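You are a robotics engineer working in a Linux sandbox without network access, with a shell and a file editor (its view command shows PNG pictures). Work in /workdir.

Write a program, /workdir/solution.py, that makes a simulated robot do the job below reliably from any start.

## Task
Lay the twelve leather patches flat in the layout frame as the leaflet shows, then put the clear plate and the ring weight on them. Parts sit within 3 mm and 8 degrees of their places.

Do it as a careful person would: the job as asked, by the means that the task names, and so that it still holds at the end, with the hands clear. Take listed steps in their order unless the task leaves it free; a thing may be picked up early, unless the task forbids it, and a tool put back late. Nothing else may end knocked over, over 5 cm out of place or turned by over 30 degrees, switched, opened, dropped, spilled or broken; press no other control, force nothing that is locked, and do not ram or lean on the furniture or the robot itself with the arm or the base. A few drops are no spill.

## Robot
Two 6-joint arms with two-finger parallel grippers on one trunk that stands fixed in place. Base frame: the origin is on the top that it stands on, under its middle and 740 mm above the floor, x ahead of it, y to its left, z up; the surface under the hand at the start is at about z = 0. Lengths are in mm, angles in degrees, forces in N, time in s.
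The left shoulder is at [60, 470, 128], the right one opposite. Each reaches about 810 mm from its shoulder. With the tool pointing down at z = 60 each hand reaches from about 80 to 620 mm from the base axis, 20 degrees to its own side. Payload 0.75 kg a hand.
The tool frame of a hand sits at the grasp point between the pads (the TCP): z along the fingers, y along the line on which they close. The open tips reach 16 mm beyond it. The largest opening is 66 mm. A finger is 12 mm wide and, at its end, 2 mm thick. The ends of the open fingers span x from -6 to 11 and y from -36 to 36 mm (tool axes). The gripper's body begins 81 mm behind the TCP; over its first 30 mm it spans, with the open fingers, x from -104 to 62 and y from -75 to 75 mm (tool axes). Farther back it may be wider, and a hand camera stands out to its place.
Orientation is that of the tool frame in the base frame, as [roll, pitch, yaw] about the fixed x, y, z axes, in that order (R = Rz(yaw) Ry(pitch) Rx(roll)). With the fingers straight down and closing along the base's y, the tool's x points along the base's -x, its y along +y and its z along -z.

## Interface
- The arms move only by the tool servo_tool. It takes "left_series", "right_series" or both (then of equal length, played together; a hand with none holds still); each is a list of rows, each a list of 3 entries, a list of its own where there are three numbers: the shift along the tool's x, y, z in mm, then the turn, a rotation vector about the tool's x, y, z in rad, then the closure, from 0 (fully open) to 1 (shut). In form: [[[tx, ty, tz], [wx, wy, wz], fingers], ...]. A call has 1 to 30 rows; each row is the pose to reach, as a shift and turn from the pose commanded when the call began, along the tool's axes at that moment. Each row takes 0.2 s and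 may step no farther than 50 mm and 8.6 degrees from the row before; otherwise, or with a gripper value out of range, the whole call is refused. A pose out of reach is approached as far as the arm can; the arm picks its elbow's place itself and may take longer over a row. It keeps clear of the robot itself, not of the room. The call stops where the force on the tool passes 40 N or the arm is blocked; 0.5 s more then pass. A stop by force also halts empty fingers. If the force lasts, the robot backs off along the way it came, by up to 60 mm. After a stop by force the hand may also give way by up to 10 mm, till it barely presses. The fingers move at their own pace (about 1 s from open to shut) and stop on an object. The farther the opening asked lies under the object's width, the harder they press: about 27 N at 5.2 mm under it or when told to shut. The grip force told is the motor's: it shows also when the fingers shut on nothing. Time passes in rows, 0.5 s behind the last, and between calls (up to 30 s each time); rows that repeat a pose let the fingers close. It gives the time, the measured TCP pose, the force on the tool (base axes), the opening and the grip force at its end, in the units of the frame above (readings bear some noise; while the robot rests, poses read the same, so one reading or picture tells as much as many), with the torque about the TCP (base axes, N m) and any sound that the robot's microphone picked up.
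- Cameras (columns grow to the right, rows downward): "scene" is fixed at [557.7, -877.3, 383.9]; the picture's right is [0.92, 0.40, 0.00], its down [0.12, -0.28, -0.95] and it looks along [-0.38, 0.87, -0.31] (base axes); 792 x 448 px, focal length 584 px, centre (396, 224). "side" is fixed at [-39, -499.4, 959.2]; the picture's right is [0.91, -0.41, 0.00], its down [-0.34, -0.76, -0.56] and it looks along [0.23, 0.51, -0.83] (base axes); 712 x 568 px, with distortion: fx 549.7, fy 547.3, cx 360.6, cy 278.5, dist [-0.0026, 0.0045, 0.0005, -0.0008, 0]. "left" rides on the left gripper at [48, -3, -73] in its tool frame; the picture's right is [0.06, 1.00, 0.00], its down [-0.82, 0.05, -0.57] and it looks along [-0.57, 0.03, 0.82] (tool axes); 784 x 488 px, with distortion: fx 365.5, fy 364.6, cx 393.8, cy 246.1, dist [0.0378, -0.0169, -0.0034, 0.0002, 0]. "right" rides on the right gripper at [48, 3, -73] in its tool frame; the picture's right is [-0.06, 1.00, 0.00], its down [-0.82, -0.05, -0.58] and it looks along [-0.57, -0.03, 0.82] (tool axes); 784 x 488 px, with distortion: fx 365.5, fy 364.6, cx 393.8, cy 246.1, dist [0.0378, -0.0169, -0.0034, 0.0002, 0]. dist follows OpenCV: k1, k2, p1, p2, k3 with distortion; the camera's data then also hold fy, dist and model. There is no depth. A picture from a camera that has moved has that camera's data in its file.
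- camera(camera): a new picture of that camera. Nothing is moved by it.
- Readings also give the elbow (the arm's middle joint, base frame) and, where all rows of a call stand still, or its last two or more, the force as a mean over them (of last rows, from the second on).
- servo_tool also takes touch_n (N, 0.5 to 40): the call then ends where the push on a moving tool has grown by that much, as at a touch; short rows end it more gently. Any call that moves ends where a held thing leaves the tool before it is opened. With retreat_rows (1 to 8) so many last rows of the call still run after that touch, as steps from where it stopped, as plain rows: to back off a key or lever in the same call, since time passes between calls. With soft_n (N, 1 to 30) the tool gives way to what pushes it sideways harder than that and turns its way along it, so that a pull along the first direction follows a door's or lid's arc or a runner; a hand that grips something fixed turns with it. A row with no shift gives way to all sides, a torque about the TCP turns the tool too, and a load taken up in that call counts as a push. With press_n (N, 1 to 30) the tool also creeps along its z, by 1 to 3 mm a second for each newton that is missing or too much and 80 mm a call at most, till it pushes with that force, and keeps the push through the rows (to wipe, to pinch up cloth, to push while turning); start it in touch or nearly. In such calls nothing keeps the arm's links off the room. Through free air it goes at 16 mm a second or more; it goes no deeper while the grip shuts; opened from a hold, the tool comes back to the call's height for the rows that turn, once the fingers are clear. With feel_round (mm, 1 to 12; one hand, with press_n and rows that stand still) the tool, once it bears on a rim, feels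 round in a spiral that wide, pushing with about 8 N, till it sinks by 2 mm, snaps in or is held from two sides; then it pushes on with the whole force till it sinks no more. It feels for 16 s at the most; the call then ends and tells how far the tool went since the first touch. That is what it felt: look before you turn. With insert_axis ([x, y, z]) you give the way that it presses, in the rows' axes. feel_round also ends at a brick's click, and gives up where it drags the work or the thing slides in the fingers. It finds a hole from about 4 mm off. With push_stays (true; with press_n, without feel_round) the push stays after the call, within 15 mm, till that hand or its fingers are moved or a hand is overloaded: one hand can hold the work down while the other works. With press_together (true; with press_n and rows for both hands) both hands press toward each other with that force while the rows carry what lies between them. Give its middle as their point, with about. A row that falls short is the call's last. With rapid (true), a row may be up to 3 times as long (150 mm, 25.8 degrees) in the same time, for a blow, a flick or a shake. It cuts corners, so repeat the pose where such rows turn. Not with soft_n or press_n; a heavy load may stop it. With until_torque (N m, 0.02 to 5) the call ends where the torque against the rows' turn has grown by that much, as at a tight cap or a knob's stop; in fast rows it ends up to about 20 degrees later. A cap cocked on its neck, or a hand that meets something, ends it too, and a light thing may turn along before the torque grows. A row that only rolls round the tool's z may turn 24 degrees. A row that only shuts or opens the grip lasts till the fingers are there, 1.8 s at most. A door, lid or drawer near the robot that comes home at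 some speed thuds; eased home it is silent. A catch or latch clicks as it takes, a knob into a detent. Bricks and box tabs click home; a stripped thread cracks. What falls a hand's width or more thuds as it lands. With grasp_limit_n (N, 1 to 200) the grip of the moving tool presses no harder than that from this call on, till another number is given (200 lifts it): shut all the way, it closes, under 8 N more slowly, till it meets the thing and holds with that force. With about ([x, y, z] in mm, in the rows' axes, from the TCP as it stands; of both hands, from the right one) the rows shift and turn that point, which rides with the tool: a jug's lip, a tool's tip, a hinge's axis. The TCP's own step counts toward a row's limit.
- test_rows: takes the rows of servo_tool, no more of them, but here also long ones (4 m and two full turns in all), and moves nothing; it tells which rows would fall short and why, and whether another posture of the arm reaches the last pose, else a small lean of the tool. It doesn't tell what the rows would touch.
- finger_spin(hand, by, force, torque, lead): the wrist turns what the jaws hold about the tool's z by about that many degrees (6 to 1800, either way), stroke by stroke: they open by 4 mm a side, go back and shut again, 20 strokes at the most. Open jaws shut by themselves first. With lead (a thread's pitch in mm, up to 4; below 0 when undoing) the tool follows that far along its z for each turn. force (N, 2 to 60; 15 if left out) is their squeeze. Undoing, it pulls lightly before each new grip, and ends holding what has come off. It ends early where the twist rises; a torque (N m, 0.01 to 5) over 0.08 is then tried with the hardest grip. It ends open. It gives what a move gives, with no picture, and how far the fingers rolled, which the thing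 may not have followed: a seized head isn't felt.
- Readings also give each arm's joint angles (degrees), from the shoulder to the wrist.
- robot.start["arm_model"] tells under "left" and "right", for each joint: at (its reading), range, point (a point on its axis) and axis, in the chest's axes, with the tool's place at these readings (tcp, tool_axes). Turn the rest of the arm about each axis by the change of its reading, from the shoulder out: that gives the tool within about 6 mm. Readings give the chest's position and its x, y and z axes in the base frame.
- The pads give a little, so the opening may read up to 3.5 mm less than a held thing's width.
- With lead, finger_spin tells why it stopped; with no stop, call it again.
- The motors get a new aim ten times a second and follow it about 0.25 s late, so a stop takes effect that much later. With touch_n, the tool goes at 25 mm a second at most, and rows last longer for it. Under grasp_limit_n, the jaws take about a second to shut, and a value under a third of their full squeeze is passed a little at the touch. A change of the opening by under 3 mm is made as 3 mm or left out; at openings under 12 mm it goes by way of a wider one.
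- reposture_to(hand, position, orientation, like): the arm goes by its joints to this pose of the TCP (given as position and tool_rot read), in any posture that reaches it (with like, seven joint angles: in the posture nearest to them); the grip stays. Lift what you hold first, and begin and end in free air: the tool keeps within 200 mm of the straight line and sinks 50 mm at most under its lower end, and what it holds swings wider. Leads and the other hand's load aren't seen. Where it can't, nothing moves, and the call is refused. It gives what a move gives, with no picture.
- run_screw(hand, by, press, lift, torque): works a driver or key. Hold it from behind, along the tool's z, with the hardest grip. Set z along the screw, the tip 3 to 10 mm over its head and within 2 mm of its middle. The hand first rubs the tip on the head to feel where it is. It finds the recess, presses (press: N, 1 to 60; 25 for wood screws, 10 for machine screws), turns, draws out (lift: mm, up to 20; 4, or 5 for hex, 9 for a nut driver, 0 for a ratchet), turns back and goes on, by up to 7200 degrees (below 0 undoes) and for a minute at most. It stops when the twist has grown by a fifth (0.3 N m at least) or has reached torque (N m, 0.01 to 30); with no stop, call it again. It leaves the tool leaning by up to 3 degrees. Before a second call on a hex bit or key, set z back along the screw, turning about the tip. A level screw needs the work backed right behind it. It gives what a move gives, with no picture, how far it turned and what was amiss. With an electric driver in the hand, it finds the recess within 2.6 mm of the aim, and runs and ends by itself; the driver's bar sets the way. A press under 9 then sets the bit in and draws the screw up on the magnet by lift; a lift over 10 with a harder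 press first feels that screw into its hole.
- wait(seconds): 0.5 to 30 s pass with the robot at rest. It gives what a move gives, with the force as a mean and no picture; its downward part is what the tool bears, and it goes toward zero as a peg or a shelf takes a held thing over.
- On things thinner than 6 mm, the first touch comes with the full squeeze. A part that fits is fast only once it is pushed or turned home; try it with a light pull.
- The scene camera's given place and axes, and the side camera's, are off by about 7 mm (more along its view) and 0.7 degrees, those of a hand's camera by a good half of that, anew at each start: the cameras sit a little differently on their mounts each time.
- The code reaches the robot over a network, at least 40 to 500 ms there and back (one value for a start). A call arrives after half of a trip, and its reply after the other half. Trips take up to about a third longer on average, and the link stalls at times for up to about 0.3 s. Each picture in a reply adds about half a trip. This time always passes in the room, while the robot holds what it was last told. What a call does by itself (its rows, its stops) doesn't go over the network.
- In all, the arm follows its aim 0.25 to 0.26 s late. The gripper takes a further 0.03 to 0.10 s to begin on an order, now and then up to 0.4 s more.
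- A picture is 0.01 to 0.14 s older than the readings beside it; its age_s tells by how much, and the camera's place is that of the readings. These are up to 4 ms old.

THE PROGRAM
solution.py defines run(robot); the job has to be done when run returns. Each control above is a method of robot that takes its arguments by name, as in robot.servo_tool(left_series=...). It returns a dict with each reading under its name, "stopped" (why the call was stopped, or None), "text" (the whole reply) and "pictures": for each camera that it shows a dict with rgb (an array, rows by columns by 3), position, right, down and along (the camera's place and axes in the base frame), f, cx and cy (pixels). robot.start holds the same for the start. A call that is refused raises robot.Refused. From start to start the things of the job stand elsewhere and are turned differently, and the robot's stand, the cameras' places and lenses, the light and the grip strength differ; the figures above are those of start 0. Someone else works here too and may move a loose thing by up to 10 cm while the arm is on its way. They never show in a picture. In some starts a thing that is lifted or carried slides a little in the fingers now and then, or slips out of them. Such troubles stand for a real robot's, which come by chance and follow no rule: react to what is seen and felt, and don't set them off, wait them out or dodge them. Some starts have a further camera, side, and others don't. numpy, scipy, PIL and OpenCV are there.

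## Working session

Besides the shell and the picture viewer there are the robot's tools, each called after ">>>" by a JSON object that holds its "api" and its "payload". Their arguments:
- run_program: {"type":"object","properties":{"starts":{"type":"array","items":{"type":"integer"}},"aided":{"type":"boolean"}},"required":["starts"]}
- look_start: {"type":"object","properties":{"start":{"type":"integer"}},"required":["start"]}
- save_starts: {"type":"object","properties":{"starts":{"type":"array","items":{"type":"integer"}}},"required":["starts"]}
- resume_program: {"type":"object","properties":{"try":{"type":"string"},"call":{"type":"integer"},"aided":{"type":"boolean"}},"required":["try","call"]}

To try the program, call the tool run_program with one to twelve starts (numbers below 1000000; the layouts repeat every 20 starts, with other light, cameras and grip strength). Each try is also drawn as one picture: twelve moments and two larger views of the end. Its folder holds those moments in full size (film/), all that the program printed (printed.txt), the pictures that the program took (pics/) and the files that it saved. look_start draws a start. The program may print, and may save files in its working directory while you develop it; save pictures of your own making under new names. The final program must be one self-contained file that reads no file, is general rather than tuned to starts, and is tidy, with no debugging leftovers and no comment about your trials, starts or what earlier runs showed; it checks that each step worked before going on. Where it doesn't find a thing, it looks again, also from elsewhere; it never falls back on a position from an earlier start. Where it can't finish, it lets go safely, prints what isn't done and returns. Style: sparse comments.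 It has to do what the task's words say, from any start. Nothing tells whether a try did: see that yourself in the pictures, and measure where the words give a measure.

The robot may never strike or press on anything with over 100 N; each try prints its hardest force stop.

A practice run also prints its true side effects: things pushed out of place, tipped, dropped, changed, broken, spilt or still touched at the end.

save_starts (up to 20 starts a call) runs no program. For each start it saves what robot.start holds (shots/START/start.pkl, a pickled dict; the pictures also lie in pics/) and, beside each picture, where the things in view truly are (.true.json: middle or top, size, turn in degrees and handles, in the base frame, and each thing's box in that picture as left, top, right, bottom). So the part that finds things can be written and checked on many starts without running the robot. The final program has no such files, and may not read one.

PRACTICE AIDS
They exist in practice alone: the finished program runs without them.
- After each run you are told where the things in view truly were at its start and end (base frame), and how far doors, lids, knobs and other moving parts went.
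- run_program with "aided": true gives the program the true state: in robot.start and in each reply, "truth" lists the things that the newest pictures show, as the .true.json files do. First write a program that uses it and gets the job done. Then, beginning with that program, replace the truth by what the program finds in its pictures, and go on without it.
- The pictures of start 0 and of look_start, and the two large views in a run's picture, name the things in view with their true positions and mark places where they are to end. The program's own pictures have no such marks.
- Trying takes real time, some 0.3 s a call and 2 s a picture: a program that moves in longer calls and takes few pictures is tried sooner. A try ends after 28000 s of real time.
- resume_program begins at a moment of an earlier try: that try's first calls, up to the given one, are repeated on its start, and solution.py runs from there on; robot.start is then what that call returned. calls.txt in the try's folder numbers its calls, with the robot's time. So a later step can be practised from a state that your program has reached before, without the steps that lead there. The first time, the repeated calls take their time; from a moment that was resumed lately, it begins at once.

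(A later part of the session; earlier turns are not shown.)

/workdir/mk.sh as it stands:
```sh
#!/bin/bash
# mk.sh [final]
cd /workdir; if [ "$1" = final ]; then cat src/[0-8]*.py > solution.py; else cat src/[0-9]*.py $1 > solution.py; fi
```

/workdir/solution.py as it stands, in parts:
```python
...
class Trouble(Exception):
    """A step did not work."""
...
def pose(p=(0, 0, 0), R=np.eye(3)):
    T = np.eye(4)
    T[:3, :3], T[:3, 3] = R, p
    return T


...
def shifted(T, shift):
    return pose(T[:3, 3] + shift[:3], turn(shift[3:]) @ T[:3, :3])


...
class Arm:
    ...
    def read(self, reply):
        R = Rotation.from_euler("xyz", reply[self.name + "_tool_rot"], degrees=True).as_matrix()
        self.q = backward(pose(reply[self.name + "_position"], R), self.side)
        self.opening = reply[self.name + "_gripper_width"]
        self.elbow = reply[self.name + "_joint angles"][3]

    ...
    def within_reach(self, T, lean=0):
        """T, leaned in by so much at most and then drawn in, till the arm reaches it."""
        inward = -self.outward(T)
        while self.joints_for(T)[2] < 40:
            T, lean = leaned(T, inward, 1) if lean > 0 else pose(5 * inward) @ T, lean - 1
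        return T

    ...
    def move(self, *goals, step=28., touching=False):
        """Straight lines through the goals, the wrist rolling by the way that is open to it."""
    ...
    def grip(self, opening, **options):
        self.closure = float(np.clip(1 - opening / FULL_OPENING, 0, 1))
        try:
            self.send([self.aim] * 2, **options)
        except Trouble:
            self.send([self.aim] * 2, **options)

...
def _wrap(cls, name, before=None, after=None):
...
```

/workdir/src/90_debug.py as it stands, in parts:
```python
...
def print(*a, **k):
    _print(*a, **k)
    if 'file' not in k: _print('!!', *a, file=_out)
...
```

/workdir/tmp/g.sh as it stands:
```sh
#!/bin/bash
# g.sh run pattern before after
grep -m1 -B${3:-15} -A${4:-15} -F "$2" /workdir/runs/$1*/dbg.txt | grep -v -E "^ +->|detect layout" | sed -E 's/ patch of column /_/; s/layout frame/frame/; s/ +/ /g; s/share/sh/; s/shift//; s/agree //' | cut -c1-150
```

>>> {"api": "run_program", "payload": {"starts": [126,127,128,129,131,132,133,134,135,136,137,139]}}

```text
start 126: the program ran to its end; ended at 751 s after 495 calls; force stops 0; side effects: none; picture: runs/034_start126/film.png
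truly, at the start (base frame, mm): layout frame middle [240.0, 54.0, 19.0], turned -95.0 degrees; leather patch middle [188.0, -255.0, 19.0], turned -77.0 degrees; leather patch middle [201.0, 261.0, 19.0], turned -103.0 degrees; leather patch middle [259.0, -251.0, 19.0], turned -80.0 degrees; leather patch middle [281.0, 348.0, 19.0], turned -97.0 degrees; leather patch middle [252.0, -163.0, 19.0], turned -71.0 degrees; leather patch middle [203.0, 436.0, 19.0], turned -100.0 degrees; leather patch middle [270.0, -334.0, 19.0], turned -81.0 degrees; leather patch middle [278.0, 264.0, 19.0], turned -80.0 degrees; leather patch middle [278.0, 435.0, 19.0], turned -105.0 degrees; leather patch middle [181.0, -170.0, 19.0], turned -78.0 degrees; leather patch middle [192.0, -341.0, 19.0], turned -89.0 degrees; leather patch middle [200.0, 352.0, 19.0], turned -81.0 degrees; pressing plate middle [403.0, 346.0, 51.0], turned -91.0 degrees; ring weight middle [342.0, -158.0, 25.0], turned -21.0 degrees; patch board middle [321.0, 348.0, 11.0], turned -91.0 degrees
truly, at the end (base frame, mm): layout frame middle [240.0, 53.0, 19.0], turned -95.0 degrees; leather patch middle [203.0, 133.0, 18.0], turned -96.0 degrees; leather patch middle [247.0, 133.0, 18.0], turned -95.0 degrees; leather patch middle [290.0, 130.0, 18.0], turned -96.0 degrees; leather patch middle [203.0, 83.0, 18.0], turned -94.0 degrees; leather patch middle [246.0, 79.0, 18.0], turned -95.0 degrees; leather patch middle [290.0, 75.0, 18.0], turned -95.0 degrees; leather patch middle [192.0, 31.0, 18.0], turned -95.0 degrees; leather patch middle [232.0, 27.0, 18.0], turned -96.0 degrees; leather patch middle [275.0, 24.0, 18.0], turned -95.0 degrees; leather patch middle [191.0, -23.0, 18.0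], turned -94.0 degrees; leather patch middle [236.0, -26.0, 18.0], turned -94.0 degrees; leather patch middle [279.0, -27.0, 18.0], turned -94.0 degrees; pressing plate middle [241.0, 53.0, 51.0], turned -95.0 degrees; ring weight middle [241.0, 54.0, 42.0], turned 3.0 degrees; patch board middle [321.0, 348.0, 11.0], turned -91.0 degrees
again (call 441): the left hand met something on its way down
done
cpu 63 s, nudges 1

start 127: the program ran to its end; ended at 597 s after 479 calls; force stops 0; side effects: none; picture: runs/034_start127/film.png
truly, at the start (base frame, mm): layout frame middle [330.0, 50.0, 19.0], turned -97.0 degrees; leather patch middle [247.0, -257.0, 19.0], turned -84.0 degrees; leather patch middle [247.0, 263.0, 19.0], turned -102.0 degrees; leather patch middle [318.0, -261.0, 19.0], turned -87.0 degrees; leather patch middle [325.0, 351.0, 19.0], turned -96.0 degrees; leather patch middle [321.0, -173.0, 19.0], turned -78.0 degrees; leather patch middle [245.0, 438.0, 19.0], turned -99.0 degrees; leather patch middle [319.0, -345.0, 19.0], turned -88.0 degrees; leather patch middle [324.0, 267.0, 19.0], turned -79.0 degrees; leather patch middle [320.0, 438.0, 19.0], turned -104.0 degrees; leather patch middle [250.0, -172.0, 19.0], turned -85.0 degrees; leather patch middle [240.0, -343.0, 19.0], turned -96.0 degrees; leather patch middle [244.0, 353.0, 19.0], turned -80.0 degrees; pressing plate middle [447.0, 352.0, 51.0], turned -90.0 degrees; ring weight middle [438.0, -344.0, 25.0], turned 125.0 degrees; patch board middle [365.0, 352.0, 11.0], turned -90.0 degrees
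truly, at the end (base frame, mm): layout frame middle [330.0, 50.0, 19.0], turned -97.0 degrees; leather patch middle [296.0, 131.0, 18.0], turned -98.0 degrees; leather patch middle [338.0, 129.0, 18.0], turned -98.0 degrees; leather patch middle [383.0, 125.0, 18.0], turned -98.0 degrees; leather patch middle [294.0, 81.0, 18.0], turned -97.0 degrees; leather patch middle [337.0, 75.0, 18.0], turned -97.0 degrees; leather patch middle [380.0, 71.0, 18.0], turned -97.0 degrees; leather patch middle [280.0, 29.0, 18.0], turned -97.0 degrees; leather patch middle [321.0, 24.0, 18.0], turned -96.0 degrees; leather patch middle [364.0, 18.0, 18.0], turned -98.0 degrees; leather patch middle [279.0, -24.0, 18.0], turned -96.0 degrees; leather patch middle [322.0, -28.0, 18.0], turned -98.0 degrees; leather patch middle [364.0, -32.0, 18.0], turned -97.0 degrees; pressing plate middle [329.0, 51.0, 51.0], turned -97.0 degrees; ring weight middle [329.0, 51.0, 42.0], turned 175.0 degrees; patch board middle [365.0, 352.0, 11.0], turned -90.0 degrees
again (call 456): the ring weight caught on its way down
done
cpu 59 s, nudges 0

start 128: the program ran to its end; ended at 639 s after 451 calls; force stops 0; side effects: none; picture: runs/034_start128/film.png
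truly, at the start (base frame, mm): layout frame middle [291.0, 62.0, 19.0], turned -95.0 degrees; leather patch middle [233.0, -232.0, 19.0], turned -87.0 degrees; leather patch middle [247.0, 263.0, 19.0], turned -102.0 degrees; leather patch middle [303.0, -239.0, 19.0], turned -90.0 degrees; leather patch middle [325.0, 351.0, 19.0], turned -96.0 degrees; leather patch middle [311.0, -152.0, 19.0], turned -81.0 degrees; leather patch middle [245.0, 438.0, 19.0], turned -99.0 degrees; leather patch middle [300.0, -324.0, 19.0], turned -91.0 degrees; leather patch middle [324.0, 267.0, 19.0], turned -79.0 degrees; leather patch middle [320.0, 438.0, 19.0], turned -104.0 degrees; leather patch middle [240.0, -147.0, 19.0], turned -88.0 degrees; leather patch middle [222.0, -317.0, 19.0], turned -99.0 degrees; leather patch middle [244.0, 353.0, 19.0], turned -80.0 degrees; pressing plate middle [447.0, 352.0, 51.0], turned -90.0 degrees; ring weight middle [374.0, -364.0, 25.0], turned -139.0 degrees; patch board middle [347.0, -243.0, 9.0], turned -95.0 degrees
truly, at the end (base frame, mm): layout frame middle [291.0, 62.0, 19.0], turned -95.0 degrees; leather patch middle [253.0, 142.0, 18.0], turned -96.0 degrees; leather patch middle [298.0, 141.0, 18.0], turned -94.0 degrees; leather patch middle [341.0, 138.0, 18.0], turned -96.0 degrees; leather patch middle [254.0, 92.0, 18.0], turned -95.0 degrees; leather patch middle [297.0, 87.0, 18.0], turned -95.0 degrees; leather patch middle [341.0, 83.0, 18.0], turned -95.0 degrees; leather patch middle [242.0, 39.0, 18.0], turned -96.0 degrees; leather patch middle [283.0, 35.0, 18.0], turned -96.0 degrees; leather patch middle [326.0, 31.0, 18.0], turned -96.0 degrees; leather patch middle [242.0, -14.0, 18.0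], turned -94.0 degrees; leather patch middle [286.0, -17.0, 18.0], turned -96.0 degrees; leather patch middle [329.0, -19.0, 18.0], turned -95.0 degrees; pressing plate middle [291.0, 62.0, 51.0], turned -95.0 degrees; ring weight middle [292.0, 61.0, 42.0], turned 112.0 degrees; patch board middle [365.0, 352.0, 11.0], turned -90.0 degrees
done
cpu 62 s, nudges 0

start 129: the program ran to its end; ended at 628 s after 485 calls; force stops 0; side effects: none; picture: runs/034_start129/film.png
truly, at the start (base frame, mm): layout frame middle [336.0, 72.0, 19.0], turned -90.0 degrees; leather patch middle [234.0, -233.0, 19.0], turned -83.0 degrees; leather patch middle [247.0, 263.0, 19.0], turned -102.0 degrees; leather patch middle [304.0, -236.0, 19.0], turned -86.0 degrees; leather patch middle [325.0, 351.0, 19.0], turned -96.0 degrees; leather patch middle [307.0, -148.0, 19.0], turned -77.0 degrees; leather patch middle [245.0, 438.0, 19.0], turned -99.0 degrees; leather patch middle [307.0, -320.0, 19.0], turned -87.0 degrees; leather patch middle [324.0, 267.0, 19.0], turned -79.0 degrees; leather patch middle [320.0, 438.0, 19.0], turned -104.0 degrees; leather patch middle [235.0, -148.0, 19.0], turned -84.0 degrees; leather patch middle [228.0, -319.0, 19.0], turned -95.0 degrees; leather patch middle [244.0, 353.0, 19.0], turned -80.0 degrees; pressing plate middle [447.0, 352.0, 51.0], turned -90.0 degrees; ring weight middle [446.0, -184.0, 25.0], turned 6.0 degrees; patch board middle [365.0, 352.0, 11.0], turned -90.0 degrees
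truly, at the end (base frame, mm): layout frame middle [336.0, 72.0, 19.0], turned -90.0 degrees; leather patch middle [292.0, 148.0, 18.0], turned -91.0 degrees; leather patch middle [335.0, 150.0, 18.0], turned -92.0 degrees; leather patch middle [379.0, 152.0, 18.0], turned -91.0 degrees; leather patch middle [296.0, 98.0, 18.0], turned -90.0 degrees; leather patch middle [341.0, 97.0, 18.0], turned -90.0 degrees; leather patch middle [383.0, 98.0, 18.0], turned -90.0 degrees; leather patch middle [289.0, 45.0, 18.0], turned -91.0 degrees; leather patch middle [330.0, 45.0, 18.0], turned -91.0 degrees; leather patch middle [375.0, 44.0, 18.0], turned -89.0 degrees; leather patch middle [293.0, -8.0, 18.0], turned -90.0 degrees; leather patch middle [338.0, -6.0, 18.0], turned -90.0 degrees; leather patch middle [381.0, -7.0, 18.0], turned -91.0 degrees; pressing plate middle [336.0, 72.0, 51.0], turned -90.0 degrees; ring weight middle [336.0, 73.0, 42.0], turned 37.0 degrees; patch board middle [365.0, 352.0, 11.0], turned -90.0 degrees
again (call 195): the black patch of column 2 is not where it was
done
cpu 61 s, nudges 0

start 131: the program ran to its end; ended at 508 s after 436 calls; force stops 0; side effects: none; picture: runs/034_start131/film.png
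truly, at the start (base frame, mm): layout frame middle [318.0, 66.0, 19.0], turned -94.0 degrees; leather patch middle [233.0, -244.0, 19.0], turned -83.0 degrees; leather patch middle [247.0, 263.0, 19.0], turned -102.0 degrees; leather patch middle [304.0, -246.0, 19.0], turned -86.0 degrees; leather patch middle [325.0, 351.0, 19.0], turned -96.0 degrees; leather patch middle [304.0, -158.0, 19.0], turned -77.0 degrees; leather patch middle [245.0, 437.0, 19.0], turned -99.0 degrees; leather patch middle [307.0, -330.0, 19.0], turned -87.0 degrees; leather patch middle [324.0, 267.0, 19.0], turned -79.0 degrees; leather patch middle [321.0, 438.0, 19.0], turned -104.0 degrees; leather patch middle [233.0, -159.0, 19.0], turned -84.0 degrees; leather patch middle [229.0, -330.0, 19.0], turned -95.0 degrees; leather patch middle [244.0, 353.0, 19.0], turned -80.0 degrees; pressing plate middle [447.0, 352.0, 51.0], turned -90.0 degrees; ring weight middle [438.0, -321.0, 25.0], turned -98.0 degrees; patch board middle [365.0, 352.0, 11.0], turned -90.0 degrees
truly, at the end (base frame, mm): layout frame middle [318.0, 66.0, 19.0], turned -94.0 degrees; leather patch middle [280.0, 145.0, 18.0], turned -95.0 degrees; leather patch middle [323.0, 145.0, 18.0], turned -96.0 degrees; leather patch middle [367.0, 143.0, 18.0], turned -95.0 degrees; leather patch middle [281.0, 96.0, 18.0], turned -94.0 degrees; leather patch middle [325.0, 92.0, 18.0], turned -94.0 degrees; leather patch middle [368.0, 90.0, 18.0], turned -94.0 degrees; leather patch middle [270.0, 43.0, 18.0], turned -96.0 degrees; leather patch middle [311.0, 40.0, 18.0], turned -95.0 degrees; leather patch middle [354.0, 36.0, 18.0], turned -95.0 degrees; leather patch middle [271.0, -11.0, 18.0],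 turned -93.0 degrees; leather patch middle [315.0, -12.0, 18.0], turned -94.0 degrees; leather patch middle [357.0, -14.0, 18.0], turned -93.0 degrees; pressing plate middle [319.0, 66.0, 51.0], turned -95.0 degrees; ring weight middle [320.0, 67.0, 42.0], turned -58.0 degrees; patch board middle [365.0, 352.0, 11.0], turned -90.0 degrees
done
cpu 58 s, nudges 0

start 132: the program ran to its end; ended at 580 s after 450 calls; force stops 0; side effects: none; picture: runs/034_start132/film.png
truly, at the start (base frame, mm): layout frame middle [297.0, 17.0, 19.0], turned -95.0 degrees; leather patch middle [243.0, -293.0, 19.0], turned -90.0 degrees; leather patch middle [247.0, 213.0, 19.0], turned -102.0 degrees; leather patch middle [313.0, -304.0, 19.0], turned -93.0 degrees; leather patch middle [325.0, 301.0, 19.0], turned -96.0 degrees; leather patch middle [325.0, -217.0, 19.0], turned -84.0 degrees; leather patch middle [245.0, 387.0, 19.0], turned -99.0 degrees; leather patch middle [306.0, -388.0, 19.0], turned -94.0 degrees; leather patch middle [324.0, 217.0, 19.0], turned -79.0 degrees; leather patch middle [321.0, 388.0, 19.0], turned -104.0 degrees; leather patch middle [254.0, -209.0, 19.0], turned -91.0 degrees; leather patch middle [228.0, -378.0, 19.0], turned -102.0 degrees; leather patch middle [244.0, 303.0, 19.0], turned -80.0 degrees; pressing plate middle [447.0, 302.0, 51.0], turned -90.0 degrees; ring weight middle [485.0, -193.0, 25.0], turned 142.0 degrees; patch board middle [365.0, 302.0, 11.0], turned -90.0 degrees
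truly, at the end (base frame, mm): layout frame middle [297.0, 17.0, 19.0], turned -95.0 degrees; leather patch middle [260.0, 96.0, 18.0], turned -95.0 degrees; leather patch middle [302.0, 95.0, 18.0], turned -95.0 degrees; leather patch middle [347.0, 93.0, 18.0], turned -95.0 degrees; leather patch middle [258.0, 46.0, 18.0], turned -95.0 degrees; leather patch middle [304.0, 42.0, 18.0], turned -94.0 degrees; leather patch middle [346.0, 40.0, 18.0], turned -94.0 degrees; leather patch middle [248.0, -6.0, 18.0], turned -96.0 degrees; leather patch middle [289.0, -9.0, 18.0], turned -95.0 degrees; leather patch middle [332.0, -13.0, 18.0], turned -96.0 degrees; leather patch middle [247.0, -59.0, 18.0], turned -94.0 degrees; leather patch middle [292.0, -61.0, 18.0], turned -95.0 degrees; leather patch middle [335.0, -64.0, 18.0], turned -96.0 degrees; pressing plate middle [298.0, 18.0, 51.0], turned -95.0 degrees; ring weight middle [298.0, 19.0, 42.0], turned 161.0 degrees; patch board middle [357.0, -309.0, 9.0], turned -98.0 degrees
again (call 417): right arm: stopped in row 4 (right hand): the held thing left the tool; the commanded pose is now the measured one
done
cpu 60 s, nudges 0

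start 133: the program ran to its end; ended at 662 s after 536 calls; force stops 0; side effects: none; picture: runs/034_start133/film.png
truly, at the start (base frame, mm): layout frame middle [336.0, 59.0, 19.0], turned -98.0 degrees; leather patch middle [235.0, -243.0, 19.0], turned -82.0 degrees; leather patch middle [256.0, 274.0, 19.0], turned -101.0 degrees; leather patch middle [306.0, -244.0, 19.0], turned -85.0 degrees; leather patch middle [333.0, 364.0, 19.0], turned -95.0 degrees; leather patch middle [307.0, -156.0, 19.0], turned -76.0 degrees; leather patch middle [251.0, 449.0, 19.0], turned -98.0 degrees; leather patch middle [311.0, -328.0, 19.0], turned -86.0 degrees; leather patch middle [334.0, 280.0, 19.0], turned -78.0 degrees; leather patch middle [326.0, 451.0, 19.0], turned -103.0 degrees; leather patch middle [235.0, -157.0, 19.0], turned -83.0 degrees; leather patch middle [232.0, -328.0, 19.0], turned -94.0 degrees; leather patch middle [252.0, 364.0, 19.0], turned -79.0 degrees; pressing plate middle [455.0, 367.0, 51.0], turned -89.0 degrees; ring weight middle [398.0, -273.0, 25.0], turned 84.0 degrees; patch board middle [373.0, 366.0, 11.0], turned -89.0 degrees
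truly, at the end (base frame, mm): layout frame middle [336.0, 59.0, 19.0], turned -98.0 degrees; leather patch middle [303.0, 140.0, 18.0], turned -99.0 degrees; leather patch middle [345.0, 136.0, 18.0], turned -99.0 degrees; leather patch middle [389.0, 132.0, 18.0], turned -99.0 degrees; leather patch middle [300.0, 90.0, 18.0], turned -97.0 degrees; leather patch middle [344.0, 83.0, 18.0], turned -98.0 degrees; leather patch middle [386.0, 78.0, 18.0], turned -101.0 degrees; leather patch middle [286.0, 39.0, 18.0], turned -98.0 degrees; leather patch middle [326.0, 33.0, 18.0], turned -98.0 degrees; leather patch middle [369.0, 27.0, 18.0], turned -99.0 degrees; leather patch middle [282.0, -15.0, 18.0], turned -97.0 degrees; leather patch middle [326.0, -19.0, 18.0], turned -98.0 degrees; leather patch middle [368.0, -23.0, 18.0], turned -98.0 degrees; pressing plate middle [336.0, 60.0, 51.0], turned -99.0 degrees; ring weight middle [336.0, 61.0, 42.0], turned 122.0 degrees; patch board middle [373.0, 366.0, 11.0], turned -89.0 degrees
done
cpu 60 s, nudges 2

start 134: the program ran to its end; ended at 603 s after 467 calls; force stops 0; side effects: none; picture: runs/034_start134/film.png
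truly, at the start (base frame, mm): layout frame middle [330.0, 64.0, 19.0], turned -91.0 degrees; leather patch middle [246.0, -234.0, 19.0], turned -88.0 degrees; leather patch middle [247.0, 263.0, 19.0], turned -102.0 degrees; leather patch middle [316.0, -243.0, 19.0], turned -91.0 degrees; leather patch middle [325.0, 351.0, 19.0], turned -96.0 degrees; leather patch middle [326.0, -156.0, 19.0], turned -82.0 degrees; leather patch middle [245.0, 438.0, 19.0], turned -99.0 degrees; leather patch middle [311.0, -327.0, 19.0], turned -92.0 degrees; leather patch middle [324.0, 267.0, 19.0], turned -79.0 degrees; leather patch middle [320.0, 438.0, 19.0], turned -104.0 degrees; leather patch middle [255.0, -149.0, 19.0], turned -89.0 degrees; leather patch middle [233.0, -319.0, 19.0], turned -100.0 degrees; leather patch middle [244.0, 353.0, 19.0], turned -80.0 degrees; pressing plate middle [447.0, 352.0, 51.0], turned -90.0 degrees; ring weight middle [431.0, -148.0, 25.0], turned 60.0 degrees; patch board middle [360.0, -248.0, 9.0], turned -96.0 degrees
truly, at the end (base frame, mm): layout frame middle [330.0, 65.0, 19.0], turned -91.0 degrees; leather patch middle [286.0, 142.0, 18.0], turned -92.0 degrees; leather patch middle [331.0, 143.0, 18.0], turned -91.0 degrees; leather patch middle [375.0, 144.0, 18.0], turned -91.0 degrees; leather patch middle [290.0, 92.0, 18.0], turned -91.0 degrees; leather patch middle [335.0, 90.0, 18.0], turned -92.0 degrees; leather patch middle [377.0, 90.0, 18.0], turned -90.0 degrees; leather patch middle [282.0, 38.0, 18.0], turned -91.0 degrees; leather patch middle [323.0, 38.0, 18.0], turned -91.0 degrees; leather patch middle [367.0, 37.0, 18.0], turned -92.0 degrees; leather patch middle [286.0, -15.0, 18.0],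 turned -89.0 degrees; leather patch middle [330.0, -14.0, 18.0], turned -89.0 degrees; leather patch middle [372.0, -14.0, 18.0], turned -91.0 degrees; pressing plate middle [329.0, 65.0, 51.0], turned -91.0 degrees; ring weight middle [330.0, 65.0, 42.0], turned 73.0 degrees; patch board middle [365.0, 352.0, 11.0], turned -90.0 degrees
done
cpu 59 s, nudges 2

start 135: the program ran to its end; ended at 588 s after 495 calls; force stops 0; side effects: none; picture: runs/034_start135/film.png
truly, at the start (base frame, mm): layout frame middle [298.0, 52.0, 19.0], turned -89.0 degrees; leather patch middle [229.0, -265.0, 19.0], turned -81.0 degrees; leather patch middle [247.0, 263.0, 19.0], turned -102.0 degrees; leather patch middle [300.0, -265.0, 19.0], turned -84.0 degrees; leather patch middle [325.0, 351.0, 19.0], turned -96.0 degrees; leather patch middle [299.0, -177.0, 19.0], turned -75.0 degrees; leather patch middle [245.0, 438.0, 19.0], turned -99.0 degrees; leather patch middle [306.0, -349.0, 19.0], turned -85.0 degrees; leather patch middle [324.0, 267.0, 19.0], turned -79.0 degrees; leather patch middle [320.0, 438.0, 19.0], turned -104.0 degrees; leather patch middle [228.0, -179.0, 19.0], turned -82.0 degrees; leather patch middle [227.0, -351.0, 19.0], turned -93.0 degrees; leather patch middle [244.0, 353.0, 19.0], turned -80.0 degrees; pressing plate middle [447.0, 352.0, 51.0], turned -90.0 degrees; ring weight middle [397.0, -350.0, 25.0], turned 165.0 degrees; patch board middle [344.0, -264.0, 9.0], turned -89.0 degrees
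truly, at the end (base frame, mm): layout frame middle [298.0, 52.0, 19.0], turned -89.0 degrees; leather patch middle [253.0, 127.0, 18.0], turned -88.0 degrees; leather patch middle [295.0, 131.0, 18.0], turned -90.0 degrees; leather patch middle [340.0, 133.0, 18.0], turned -89.0 degrees; leather patch middle [257.0, 78.0, 18.0], turned -88.0 degrees; leather patch middle [302.0, 78.0, 18.0], turned -88.0 degrees; leather patch middle [345.0, 80.0, 18.0], turned -89.0 degrees; leather patch middle [252.0, 24.0, 18.0], turned -90.0 degrees; leather patch middle [293.0, 24.0, 18.0], turned -89.0 degrees; leather patch middle [336.0, 25.0, 18.0], turned -89.0 degrees; leather patch middle [258.0, -29.0, 18.0], turned -88.0 degrees; leather patch middle [302.0, -27.0, 18.0], turned -90.0 degrees; leather patch middle [344.0, -25.0, 18.0], turned -89.0 degrees; pressing plate middle [298.0, 51.0, 51.0], turned -89.0 degrees; ring weight middle [297.0, 51.0, 42.0], turned -149.0 degrees; patch board middle [365.0, 352.0, 11.0], turned -90.0 degrees
done
cpu 60 s, nudges 1

start 136: the program ran to its end; ended at 611 s after 493 calls; force stops 0; side effects: none; picture: runs/034_start136/film.png
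truly, at the start (base frame, mm): layout frame middle [285.0, 42.0, 19.0], turned -93.0 degrees; leather patch middle [200.0, -237.0, 19.0], turned -82.0 degrees; leather patch middle [193.0, 282.0, 19.0], turned -106.0 degrees; leather patch middle [271.0, -238.0, 19.0], turned -85.0 degrees; leather patch middle [276.0, 365.0, 19.0], turned -100.0 degrees; leather patch middle [271.0, -151.0, 19.0], turned -76.0 degrees; leather patch middle [202.0, 456.0, 19.0], turned -103.0 degrees; leather patch middle [275.0, -323.0, 19.0], turned -86.0 degrees; leather patch middle [270.0, 281.0, 19.0], turned -83.0 degrees; leather patch middle [277.0, 452.0, 19.0], turned -108.0 degrees; leather patch middle [199.0, -152.0, 19.0], turned -83.0 degrees; leather patch middle [197.0, -323.0, 19.0], turned -94.0 degrees; leather patch middle [196.0, 372.0, 19.0], turned -84.0 degrees; pressing plate middle [398.0, 358.0, 51.0], turned -94.0 degrees; ring weight middle [441.0, -260.0, 25.0], turned -41.0 degrees; patch board middle [315.0, -238.0, 9.0], turned -90.0 degrees
truly, at the end (base frame, mm): layout frame middle [285.0, 42.0, 19.0], turned -93.0 degrees; leather patch middle [245.0, 120.0, 18.0], turned -93.0 degrees; leather patch middle [288.0, 121.0, 18.0], turned -93.0 degrees; leather patch middle [332.0, 121.0, 18.0], turned -93.0 degrees; leather patch middle [246.0, 71.0, 18.0], turned -93.0 degrees; leather patch middle [291.0, 68.0, 18.0], turned -93.0 degrees; leather patch middle [333.0, 66.0, 18.0], turned -91.0 degrees; leather patch middle [238.0, 18.0, 18.0], turned -94.0 degrees; leather patch middle [279.0, 16.0, 18.0], turned -93.0 degrees; leather patch middle [322.0, 13.0, 18.0], turned -94.0 degrees; leather patch middle [239.0, -35.0, 18.0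], turned -93.0 degrees; leather patch middle [283.0, -36.0, 18.0], turned -93.0 degrees; leather patch middle [325.0, -38.0, 18.0], turned -93.0 degrees; pressing plate middle [284.0, 42.0, 51.0], turned -93.0 degrees; ring weight middle [285.0, 42.0, 42.0], turned -1.0 degrees; patch board middle [316.0, 363.0, 11.0], turned -94.0 degrees
done
cpu 62 s, nudges 1

start 137: the program ran to its end; ended at 597 s after 475 calls; force stops 0; side effects: none; picture: runs/034_start137/film.png
truly, at the start (base frame, mm): layout frame middle [287.0, 57.0, 19.0], turned -91.0 degrees; leather patch middle [236.0, -258.0, 19.0], turned -84.0 degrees; leather patch middle [244.0, 272.0, 19.0], turned -104.0 degrees; leather patch middle [307.0, -261.0, 19.0], turned -87.0 degrees; leather patch middle [326.0, 358.0, 19.0], turned -98.0 degrees; leather patch middle [309.0, -174.0, 19.0], turned -78.0 degrees; leather patch middle [248.0, 447.0, 19.0], turned -101.0 degrees; leather patch middle [309.0, -346.0, 19.0], turned -88.0 degrees; leather patch middle [322.0, 274.0, 19.0], turned -81.0 degrees; leather patch middle [324.0, 445.0, 19.0], turned -106.0 degrees; leather patch middle [238.0, -173.0, 19.0], turned -85.0 degrees; leather patch middle [230.0, -344.0, 19.0], turned -96.0 degrees; leather patch middle [245.0, 362.0, 19.0], turned -82.0 degrees; pressing plate middle [447.0, 355.0, 51.0], turned -92.0 degrees; ring weight middle [454.0, 26.0, 16.0], turned 41.0 degrees; patch board middle [365.0, 357.0, 11.0], turned -92.0 degrees
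truly, at the end (base frame, mm): layout frame middle [287.0, 57.0, 19.0], turned -91.0 degrees; leather patch middle [244.0, 134.0, 18.0], turned -92.0 degrees; leather patch middle [287.0, 136.0, 18.0], turned -91.0 degrees; leather patch middle [331.0, 137.0, 18.0], turned -92.0 degrees; leather patch middle [247.0, 84.0, 18.0], turned -91.0 degrees; leather patch middle [292.0, 83.0, 18.0], turned -92.0 degrees; leather patch middle [335.0, 83.0, 18.0], turned -90.0 degrees; leather patch middle [240.0, 31.0, 18.0], turned -92.0 degrees; leather patch middle [281.0, 31.0, 18.0], turned -91.0 degrees; leather patch middle [324.0, 30.0, 18.0], turned -91.0 degrees; leather patch middle [243.0, -23.0, 18.0], turned -91.0 degrees; leather patch middle [288.0, -21.0, 18.0], turned -90.0 degrees; leather patch middle [331.0, -22.0, 18.0], turned -91.0 degrees; pressing plate middle [287.0, 57.0, 51.0], turned -91.0 degrees; ring weight middle [286.0, 56.0, 42.0], turned 25.0 degrees; patch board middle [365.0, 357.0, 11.0], turned -92.0 degrees
again (call 325): the black patch of column 4 lies elsewhere than it seemed
done
cpu 60 s, nudges 0

start 139: the program ran to its end; ended at 739 s after 472 calls; force stops 0; side effects: none; picture: runs/034_start139/film.png
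truly, at the start (base frame, mm): layout frame middle [298.0, 41.0, 19.0], turned -90.0 degrees; leather patch middle [227.0, -234.0, 19.0], turned -82.0 degrees; leather patch middle [247.0, 263.0, 19.0], turned -102.0 degrees; leather patch middle [298.0, -235.0, 19.0], turned -85.0 degrees; leather patch middle [325.0, 351.0, 19.0], turned -96.0 degrees; leather patch middle [299.0, -148.0, 19.0], turned -76.0 degrees; leather patch middle [245.0, 438.0, 19.0], turned -99.0 degrees; leather patch middle [302.0, -320.0, 19.0], turned -86.0 degrees; leather patch middle [324.0, 267.0, 19.0], turned -79.0 degrees; leather patch middle [320.0, 438.0, 19.0], turned -104.0 degrees; leather patch middle [228.0, -149.0, 19.0], turned -83.0 degrees; leather patch middle [223.0, -320.0, 19.0], turned -94.0 degrees; leather patch middle [244.0, 353.0, 19.0], turned -80.0 degrees; pressing plate middle [447.0, 352.0, 51.0], turned -90.0 degrees; ring weight middle [427.0, -301.0, 25.0], turned 61.0 degrees; patch board middle [342.0, -235.0, 9.0], turned -90.0 degrees
truly, at the end (base frame, mm): layout frame middle [298.0, 41.0, 19.0], turned -90.0 degrees; leather patch middle [254.0, 116.0, 18.0], turned -91.0 degrees; leather patch middle [297.0, 120.0, 18.0], turned -90.0 degrees; leather patch middle [340.0, 121.0, 18.0], turned -91.0 degrees; leather patch middle [258.0, 66.0, 18.0], turned -90.0 degrees; leather patch middle [302.0, 66.0, 18.0], turned -91.0 degrees; leather patch middle [345.0, 67.0, 18.0], turned -89.0 degrees; leather patch middle [251.0, 14.0, 18.0], turned -91.0 degrees; leather patch middle [292.0, 14.0, 18.0], turned -91.0 degrees; leather patch middle [335.0, 14.0, 18.0], turned -90.0 degrees; leather patch middle [255.0, -40.0, 18.0],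 turned -89.0 degrees; leather patch middle [299.0, -38.0, 18.0], turned -90.0 degrees; leather patch middle [342.0, -37.0, 18.0], turned -90.0 degrees; pressing plate middle [298.0, 40.0, 51.0], turned -90.0 degrees; ring weight middle [298.0, 40.0, 42.0], turned 91.0 degrees; patch board middle [365.0, 352.0, 11.0], turned -90.0 degrees
done
cpu 59 s, nudges 0
```

```bash
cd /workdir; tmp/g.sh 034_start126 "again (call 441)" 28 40
```

```text
 [pic 426 left]
 sight clear plate: 0.77 sh 0.40  [ 0.8 1. -0.27 -0.02 0.12 -0.02]
 sight clear plate: 0.85 sh 0.39  [ 0.9 1.06 -0.27 0.01 0.05 -0.55]
 sight clear plate: 0.83 sh 0.39  [ 0.92 1.07 -0.36 0.02 0.07 -0.52]
 settle True 0 [ 0.2 -1.89 1.28 0.14 0.11 0.25]
 descend 1 [-1.21 -0.3 0.32 -0.16 0.02 0.25]
 grip 0 -> 17.1
STEP clear plate call 430 t 656.7
 deliver left
 [pic 432 left]
 look clear plate: 0.94 sh 0.22  [-0.07 -0.22 0.37 0.12 0.23 -1.08]
 sight frame: 0.97 sh 0.18  [ 0.02 0.46 0.52 -0. -0.05 0.02]
 [pic 434 left]
 look clear plate: 0.93 sh 0.22  [-0.15 -0.03 0.11 -0.02 0.09 -0.16]
 sight frame: 0.98 sh 0.17  [ 0.24 -0.77 1.35 -0.14 -0.07 0.02]
 settle True 1 [-0.31 0.38 0.14 -0.28 0.21 0.01]
 [pic 436 left]
 look clear plate: 0.96 sh 0.22  [-0.15 0.08 0.12 0.06 0.08 0.02]
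 sight frame: 0.96 sh 0.17  [-0.03 0.09 -1.02 0.08 0.02 0.03]
 lined up [ 0.2 -0.57 22.69 0.24 -0.17 -0.01]
 thread left 
 descend 1 [-1.21 0.17 -2.54 0.04 0.07 0.03]
 [pic 438 left]
 look clear plate: 0.97 sh 0.22  [ 0.03 0.49 0.18 -0.15 0.04 1.35]
!! again (call 441): the left hand met something on its way down
 grip 66.0 -> 66.0
STEP clear plate call 443 t 673.2
 deliver left
 [pic 446 left]
 look clear plate: 0.70 sh 0.22  [ 0.23 0.16 -0.02 -0.04 0.3 -0.22]
 look clear plate: 0.93 sh 0.23  [-1.05 -1.86 0.34 -2. 1.31 -1.14]
 sight frame: 0.92 sh 0.17  [ 0.04 0.03 0.38 0. -0.01 0.01]
 [pic 448 left]
 look clear plate: 0.95 sh 0.23  [ 0.03 0.04 -0.09 0.07 0.02 0.82]
 sight frame: 0.95 sh 0.16  [-0.25 0.12 -0.48 0.05 0.04 0.02]
 settle True 2 [ 0.28 -0.14 0.06 -0.09 0.01 0.06]
 [pic 451 left]
 look clear plate: 0.93 sh 0.23  [ 0.12 -0.03 0.03 -0.05 -0.12 -0.15]
 sight frame: 0.83 sh 0.16  [-0.06 0.13 -0.45 0.03 0.02 0.01]
 lined up [-0.19 0. 21.49 0.01 -0.14 -0.2 ]
 thread left 
 descend 1 [ 0.3 0.05 -0.72 0.02 -0.16 -0.17]
 [pic 453 left]
 look clear plate: 0.92 sh 0.23  [ 0.28 0.05 -0.06 0.08 -0.22 -0.47]
 descend 1 [-0.68 0.44 -1.8 0.02 -0.04 -0.15]
 grip 37.4 -> 37.5
STEP clear plate call 456 t 688.6
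 check clear plate 
 [pic 457 left]
 sight frame: 0.93 sh 0.28  [ 0.16 -0.69 -0.45 0.02 0.03 0. ]
 check clear plate: 0.77 sh 0.44  [ 0.06 -0.13 -0.26 -0.08 0.24 0.12]
 check clear plate: 0.86 sh 0.43  [ 0.48 -0.01 -1.14 0.07 0.14 -0.01]
 check clear plate: 0.86 sh 0.43  [ 0.5 -0. -1.19 0.08 0.13 -0.06]
 REST clear plate True [ 0.07 -0.13 -0.26 -0.37 -0.15 -179.88] 
STEP ring weight call 457 t 688.6
 fetch ring weight
 plan right cost 24 width 54.0 play 12 tilt 24 yaw 45 at [ 337.84 -162.7 9.01 -0.47 0.19 -0.02]
 [pic 460 right]
 sight ring weight: 0.96 sh 0.79  [ 0.2 0.61 -0.93 0.21 0.2 -0.01]
 settle True 0 [-0.46 -2.07 -0.18 0.04 0.1 0.08]
```

```bash
cd /workdir && tmp/g.sh 034_start132 "again (call 417)" 16 30; echo; tmp/g.sh 034_start137 "again (call 325)" 8 14
```

```text
STEP ring weight call 407 t 515.6
 fetch ring weight
 plan right cost 16 width 54.0 play 12 tilt 16 yaw 30 at [ 483.23 -192.81 8.14 -0.45 0.23 -0.01]
 [pic 410 right]
 sight ring weight: 1.00 sh 0.88  [-1.26 -0.29 -1.46 0.09 0.29 -0.15]
 settle True 0 [-0.45 1.1 -0.75 -0.11 0.23 0.38]
 [pic 412 right]
 sight ring weight: 0.98 sh 0.90  [ 0.67 0.7 0.32 0.09 -0.05 0.45]
 settle True 0 [ 0.1 -0.03 -0.68 -0.06 -0.07 0.13]
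 descend 1 [-0.16 -0.14 1.21 0.06 -0.11 0.04]
 grip 0 -> 52.6
STEP ring weight call 416 t 530.6
 deliver right
 [call 417] stopped in row 4 (right hand): the held thing left the tool; the commanded pose is now the measured one
!! again (call 417): right arm: stopped in row 4 (right hand): the held thing left the tool; the commanded pose is now the measured one
 grip 66.0 -> 66.0
 grip 66.0 -> 66.0
STEP ring weight call 420 t 536.5
 find ring weight
 [pic 422 right]
 detect ring weight: 1.00 sh 1.00  [ 479. -196. 7. -0. 1. -0.]
 detect ring weight: 0.84 sh 1.00  [ 475. -196. 5. -2. 8. 0.]
STEP ring weight call 422 t 539.8
 fetch ring weight
 plan right cost 16 width 54.0 play 12 tilt 16 yaw 30 at [ 478.86 -195.7 6.75 -0.45 0.57 -0.03]
 [pic 424 right]
 sight ring weight: 1.00 sh 0.82  [ 0.63 1.17 0.28 0.09 0.2 -0.15]
 settle True 1 [-1.23 1.45 -1.95 -0.27 0.12 0.28]
 [pic 427 right]
 sight ring weight: 1.00 sh 0.85  [-0.16 0.19 -0.46 0.04 -0.12 0.22]
 settle True 0 [ 1.63 -0.52 0.14 -0.03 0.21 -0.23]
 descend 1 [ 1.02 -0.21 2.68 0.25 -0.07 -0.01]
 grip 0 -> 52.0
STEP ring weight call 431 t 552.9
 deliver right
 [pic 434 right]
 look ring weight: 1.00 sh 0.85  [-0.35 0.15 0.32 -0.41 0.13 -0. ]
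 sight frame: 0.96 sh 0.20  [-0.76 -1.58 -0.99 -0.22 0.08 -0.02]
 settle True 3 [ 0.11 -0.17 -0.24 0.31 0.44 0.05]
 [pic 438 right]
 look ring weight: 1.00 sh 0.85  [ 0.01 0.04 -0.03 0.03 0.03 -0. ]

 identify grey_4: 0.37 sh 1.00  [ 6.06 4.47 -3.66 18.54 10.82 -0.05]
 identify grey_4: 0.61 sh 1.00  [ 2.62 5.49 2.45 3.31 -11.18 1.25]
 identify grey_4: 0.61 sh 1.00  [ 2.62 5.49 2.45 3.31 -11.18 1.25]
 identify grey_4: 0.53 sh 1.00  [ 3.96 2.67 3.33 16.08 18.62 4.94]
 identify grey_4: 0.53 sh 1.00  [ 3.96 2.67 3.33 16.08 18.62 4.94]
 sight black_4: 0.00 sh 1.00  [0. 0. 0. 0. 0. 0.]
 sight black_4: 1.00 sh 1.00  [ 1.42 6.22 11.73 2.26 1.49 -0.05]
!! again (call 325): the black_4 lies elsewhere than it seemed
 grip 66.0 -> 65.7
 grip 66.0 -> 65.9
STEP black_4 call 327 t 435.5
 fetch black_4
 plan right cost 4 width 45.3 play 14 tilt 0 yaw 4 at [ 232.52 -173.15 16.8 1.7 1.46 4.91]
 [pic 329 right]
 identify black_4: 1.00 sh 1.00  [ 0.19 0.41 -0.25 -0.87 0.06 -0.02]
 identify black_4: 0.55 sh 1.00  [ 0.64 -2.96 -4.1 3.94 8.86 -2.38]
 identify black_4: 0.55 sh 1.00  [ 0.64 -2.96 -4.1 3.94 8.86 -2.38]
 identify black_4: 0.36 sh 1.00  [ -1.48 -1.9 0.07 3.35 -11.54 -1.02]
 identify black_4: 0.36 sh 1.00  [ -1.48 -1.9 0.07 3.35 -11.54 -1.02]
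 identify black_4: 0.42 sh 1.00  [ 2.5 1.46 -0.32 8.91 4.25 3.34]
 identify black_4: 0.42 sh 1.00  [ 2.5 1.46 -0.32 8.91 4.25 3.34]
 identify grey_4: 0.76 sh 1.00  [ 1.84 -0.6 -8.25 3.31 -0.68 -0.14]
```

```bash
cd /workdir && grep -n "black patch of column 4" runs/034_start137/dbg.txt | grep -v identify | head -24 | cut -c1-170; grep -n "found" runs/034_start137/dbg.txt | cut -c1-420; sed -n 436,443p runs/034_start126/calls.txt | cut -c1-200
cat > tmp/t41.py <<'EOF'
import pickle,sys
L=pickle.load(open('/workdir/runs/034_start126/log.pkl','rb'))
for i in range(436,444):
    n,k,d=L[i]; print(i,n,d.get('left_position'),d.get('left_contact_force'),d.get('stopped'))
EOF
python tmp/t41.py
```

```text
31:      detect black patch of column 4: agree 0.85 share 1.00 shift [ 236. -169.   20.    0.    0.    5.]
46:      detect black patch of column 4: agree 1.00 share 0.48 shift [ 236. -168.   17.    0.   -0.    5.]
96:  find black patch of column 4
100:      detect black patch of column 4: agree 0.95 share 0.68 shift [ 235. -178.    3.   -1.   -0.    5.]
101:      -> black patch of column 4 [ 235.26 -177.35    4.36   -0.54    0.02    5.21] seen-est [-0.08 -0.7  -1.42 -0.91 -0.15  0.03]
885:STEP black patch of column 4 call 322 t 425.6
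886:  fetch black patch of column 4
904:      sight black patch of column 4: agree 0.00 share 1.00 shift [0. 0. 0. 0. 0. 0.]
905:      sight black patch of column 4: agree 1.00 share 1.00 shift [ 1.42  6.22 11.73  2.26  1.49 -0.05]
906:      -> black patch of column 4 [ 232.52 -173.15   16.8     1.7     1.46    4.91] seen-est [ 0.07  0.09 -0.02 -0.2  -0.11 -0.02]
907:!! again (call 325): the black patch of column 4 lies elsewhere than it seemed
910:STEP black patch of column 4 call 327 t 435.5
911:  fetch black patch of column 4
929:      sight black patch of column 4: agree 1.00 share 1.00 shift [ 0.17  0.4  -0.16 -0.32  0.05  0.01]
930:      -> black patch of column 4 [ 232.58 -173.01   16.69    1.38    1.53    4.91] seen-est [ 0.07  0.17 -0.07 -0.    0.    0.01]
933:      sight black patch of column 4: agree 1.00 share 1.00 shift [ 0.12  0.07  0.15 -0.43 -0.52 -0.05]
934:      -> black patch of column 4 [ 232.61 -173.     16.65    0.92    1.05    4.86] seen-est [ 0.04  0.01  0.1  -0.   -0.01 -0.  ]
938:STEP black patch of column 4 call 335 t 444.0
941:      look black patch of column 4: agree 1.00 share 0.77 shift [ 0.26  0.03 -0.08  0.01  0.1  -0.03]
945:      look black patch of column 4: agree 0.92 share 0.77 shift [ 0.92  0.28 -0.81  0.02  0.09  0.86]
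950:      look black patch of column 4: agree 1.00 share 0.77 shift [-0.89 -0.17  0.83  0.08 -0.04 -0.51]
955:STEP black patch of column 4 call 347 t 455.6
956:  check black patch of column 4 
960:      check black patch of column 4: agree 0.97 share 1.00 shift [-0.85 -1.45 -0.04 -0.    0.03  0.1 ]
62:    found [('layout fr', [289.0, 59.0, -0.0]), ('black pat', [234.0, -255.0, 17.0]), ('brown pat', [309.0, -258.0, 17.0]), ('black pat', [312.0, -171.0, 17.0]), ('brown pat', [306.0, -344.0, 17.0]), ('grey patc', [232.0, -342.0, 17.0])]
95:    found [('layout fr', [289.0, 59.0, 0.0]), ('black pat', [234.0, -255.0, 17.0]), ('grey patc', [247.0, 277.0, 17.0]), ('brown pat', [310.0, -258.0, 17.0]), ('red patch', [325.0, 359.0, 17.0]), ('black pat', [312.0, -171.0, 17.0]), ('grey patc', [251.0, 447.0, 17.0]), ('brown pat', [306.0, -344.0, 17.0]), ('red patch', [321.0, 275.0, 17.0]), ('black pat', [327.0, 445.0, 17.0]), ('grey patc', [232.0, -342.0, 17.0
436 664.0 s camera
437 665.7 s servo_tool
438 666.0 s camera
439 667.6 s servo_tool
440 668.9 s servo_tool
441 670.2 s servo_tool
442 671.7 s servo_tool
443 673.2 s wait
436 camera None None None
437 servo_tool [250.7, 57.2, 76.6] [-1.7, 0.8, 6.5] None
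438 camera None None None
439 servo_tool [252.0, 59.1, 71.5] [0.2, 9.3, 17.4] None
440 servo_tool [252.0, 59.3, 71.1] [-1.8, 7.7, 21.1] None
441 servo_tool [252.0, 59.3, 71.0] [0.2, 7.4, 20.5] None
442 servo_tool [252.0, 59.3, 71.0] [-0.5, 7.1, 20.3] None
443 wait [252.0, 59.3, 71.0] [0.4, 6.7, 20.4] None
```

```bash
cd /workdir && cat > tmp/chaos.py <<'EOF'

# ======== staged troubles (practice only)
_rng = []
_done = set()
P_DROP, P_FRAME, P_PART = dict(patch=.25, heavy=.7), dict(patch=.15, heavy=.5), dict(patch=.15, heavy=.6)
def _chance(job, what, part, P):
    if not _rng: _rng.append(np.random.default_rng(int(abs(job.robot.start['right_position'][0] * 1000 + job.robot.start['left_position'][1] * 10))))
    if (what, part.name) in _done: return False
    _done.add((what, part.name))
    return _rng[0].random() < P['heavy' if part.heavy else 'patch']
def _off(lo, hi):
    a = _rng[0].uniform(0, 2 * np.pi); return _rng[0].uniform(lo, hi) * np.array([np.cos(a), np.sin(a), 0])
def _c_deliver(job, arm):
    if _chance(job, 'frame', arm.load, P_FRAME):
        o = _off(15, 100); print('STAGED frame off by', o.round(), 'with', arm.load.name, 'call', job.robot.n)
        job.frame.pose = shifted(job.frame.pose, np.r_[o, 0, 0, _rng[0].uniform(-8, 8)])
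def _c_fetch(job, part):
    if _chance(job, 'part', part, P_PART):
        o = _off(15, 100); print('STAGED', part.name, 'off by', o.round(), 'call', job.robot.n)
        part.pose = shifted(part.pose, np.r_[o, 0, 0, _rng[0].uniform(-15, 15)])
def _c_line(job, arm, seat):
    part = arm.load
    if _chance(job, 'drop', part, P_DROP):
        o = _off(0, 90); o[1] = abs(o[1]) * arm.side
        arm.move(arm.within_reach(pose(o) @ arm.tool))
        print('STAGED drop', part.name, 'at', (arm.tool @ arm.hold)[:3, 3].round(), 'call', job.robot.n)
        arm.grip(arm.opening + 12); arm.grip(0)
        raise Trouble('the held thing left the tool')
_wrap(Job, 'deliver', before=_c_deliver); _wrap(Job, 'fetch', before=_c_fetch); _wrap(Job, 'line_up', before=_c_line)
EOF
./mk.sh tmp/chaos.py && python -c "import ast;ast.parse(open('solution.py').read())"
```

```text
(no output)
```

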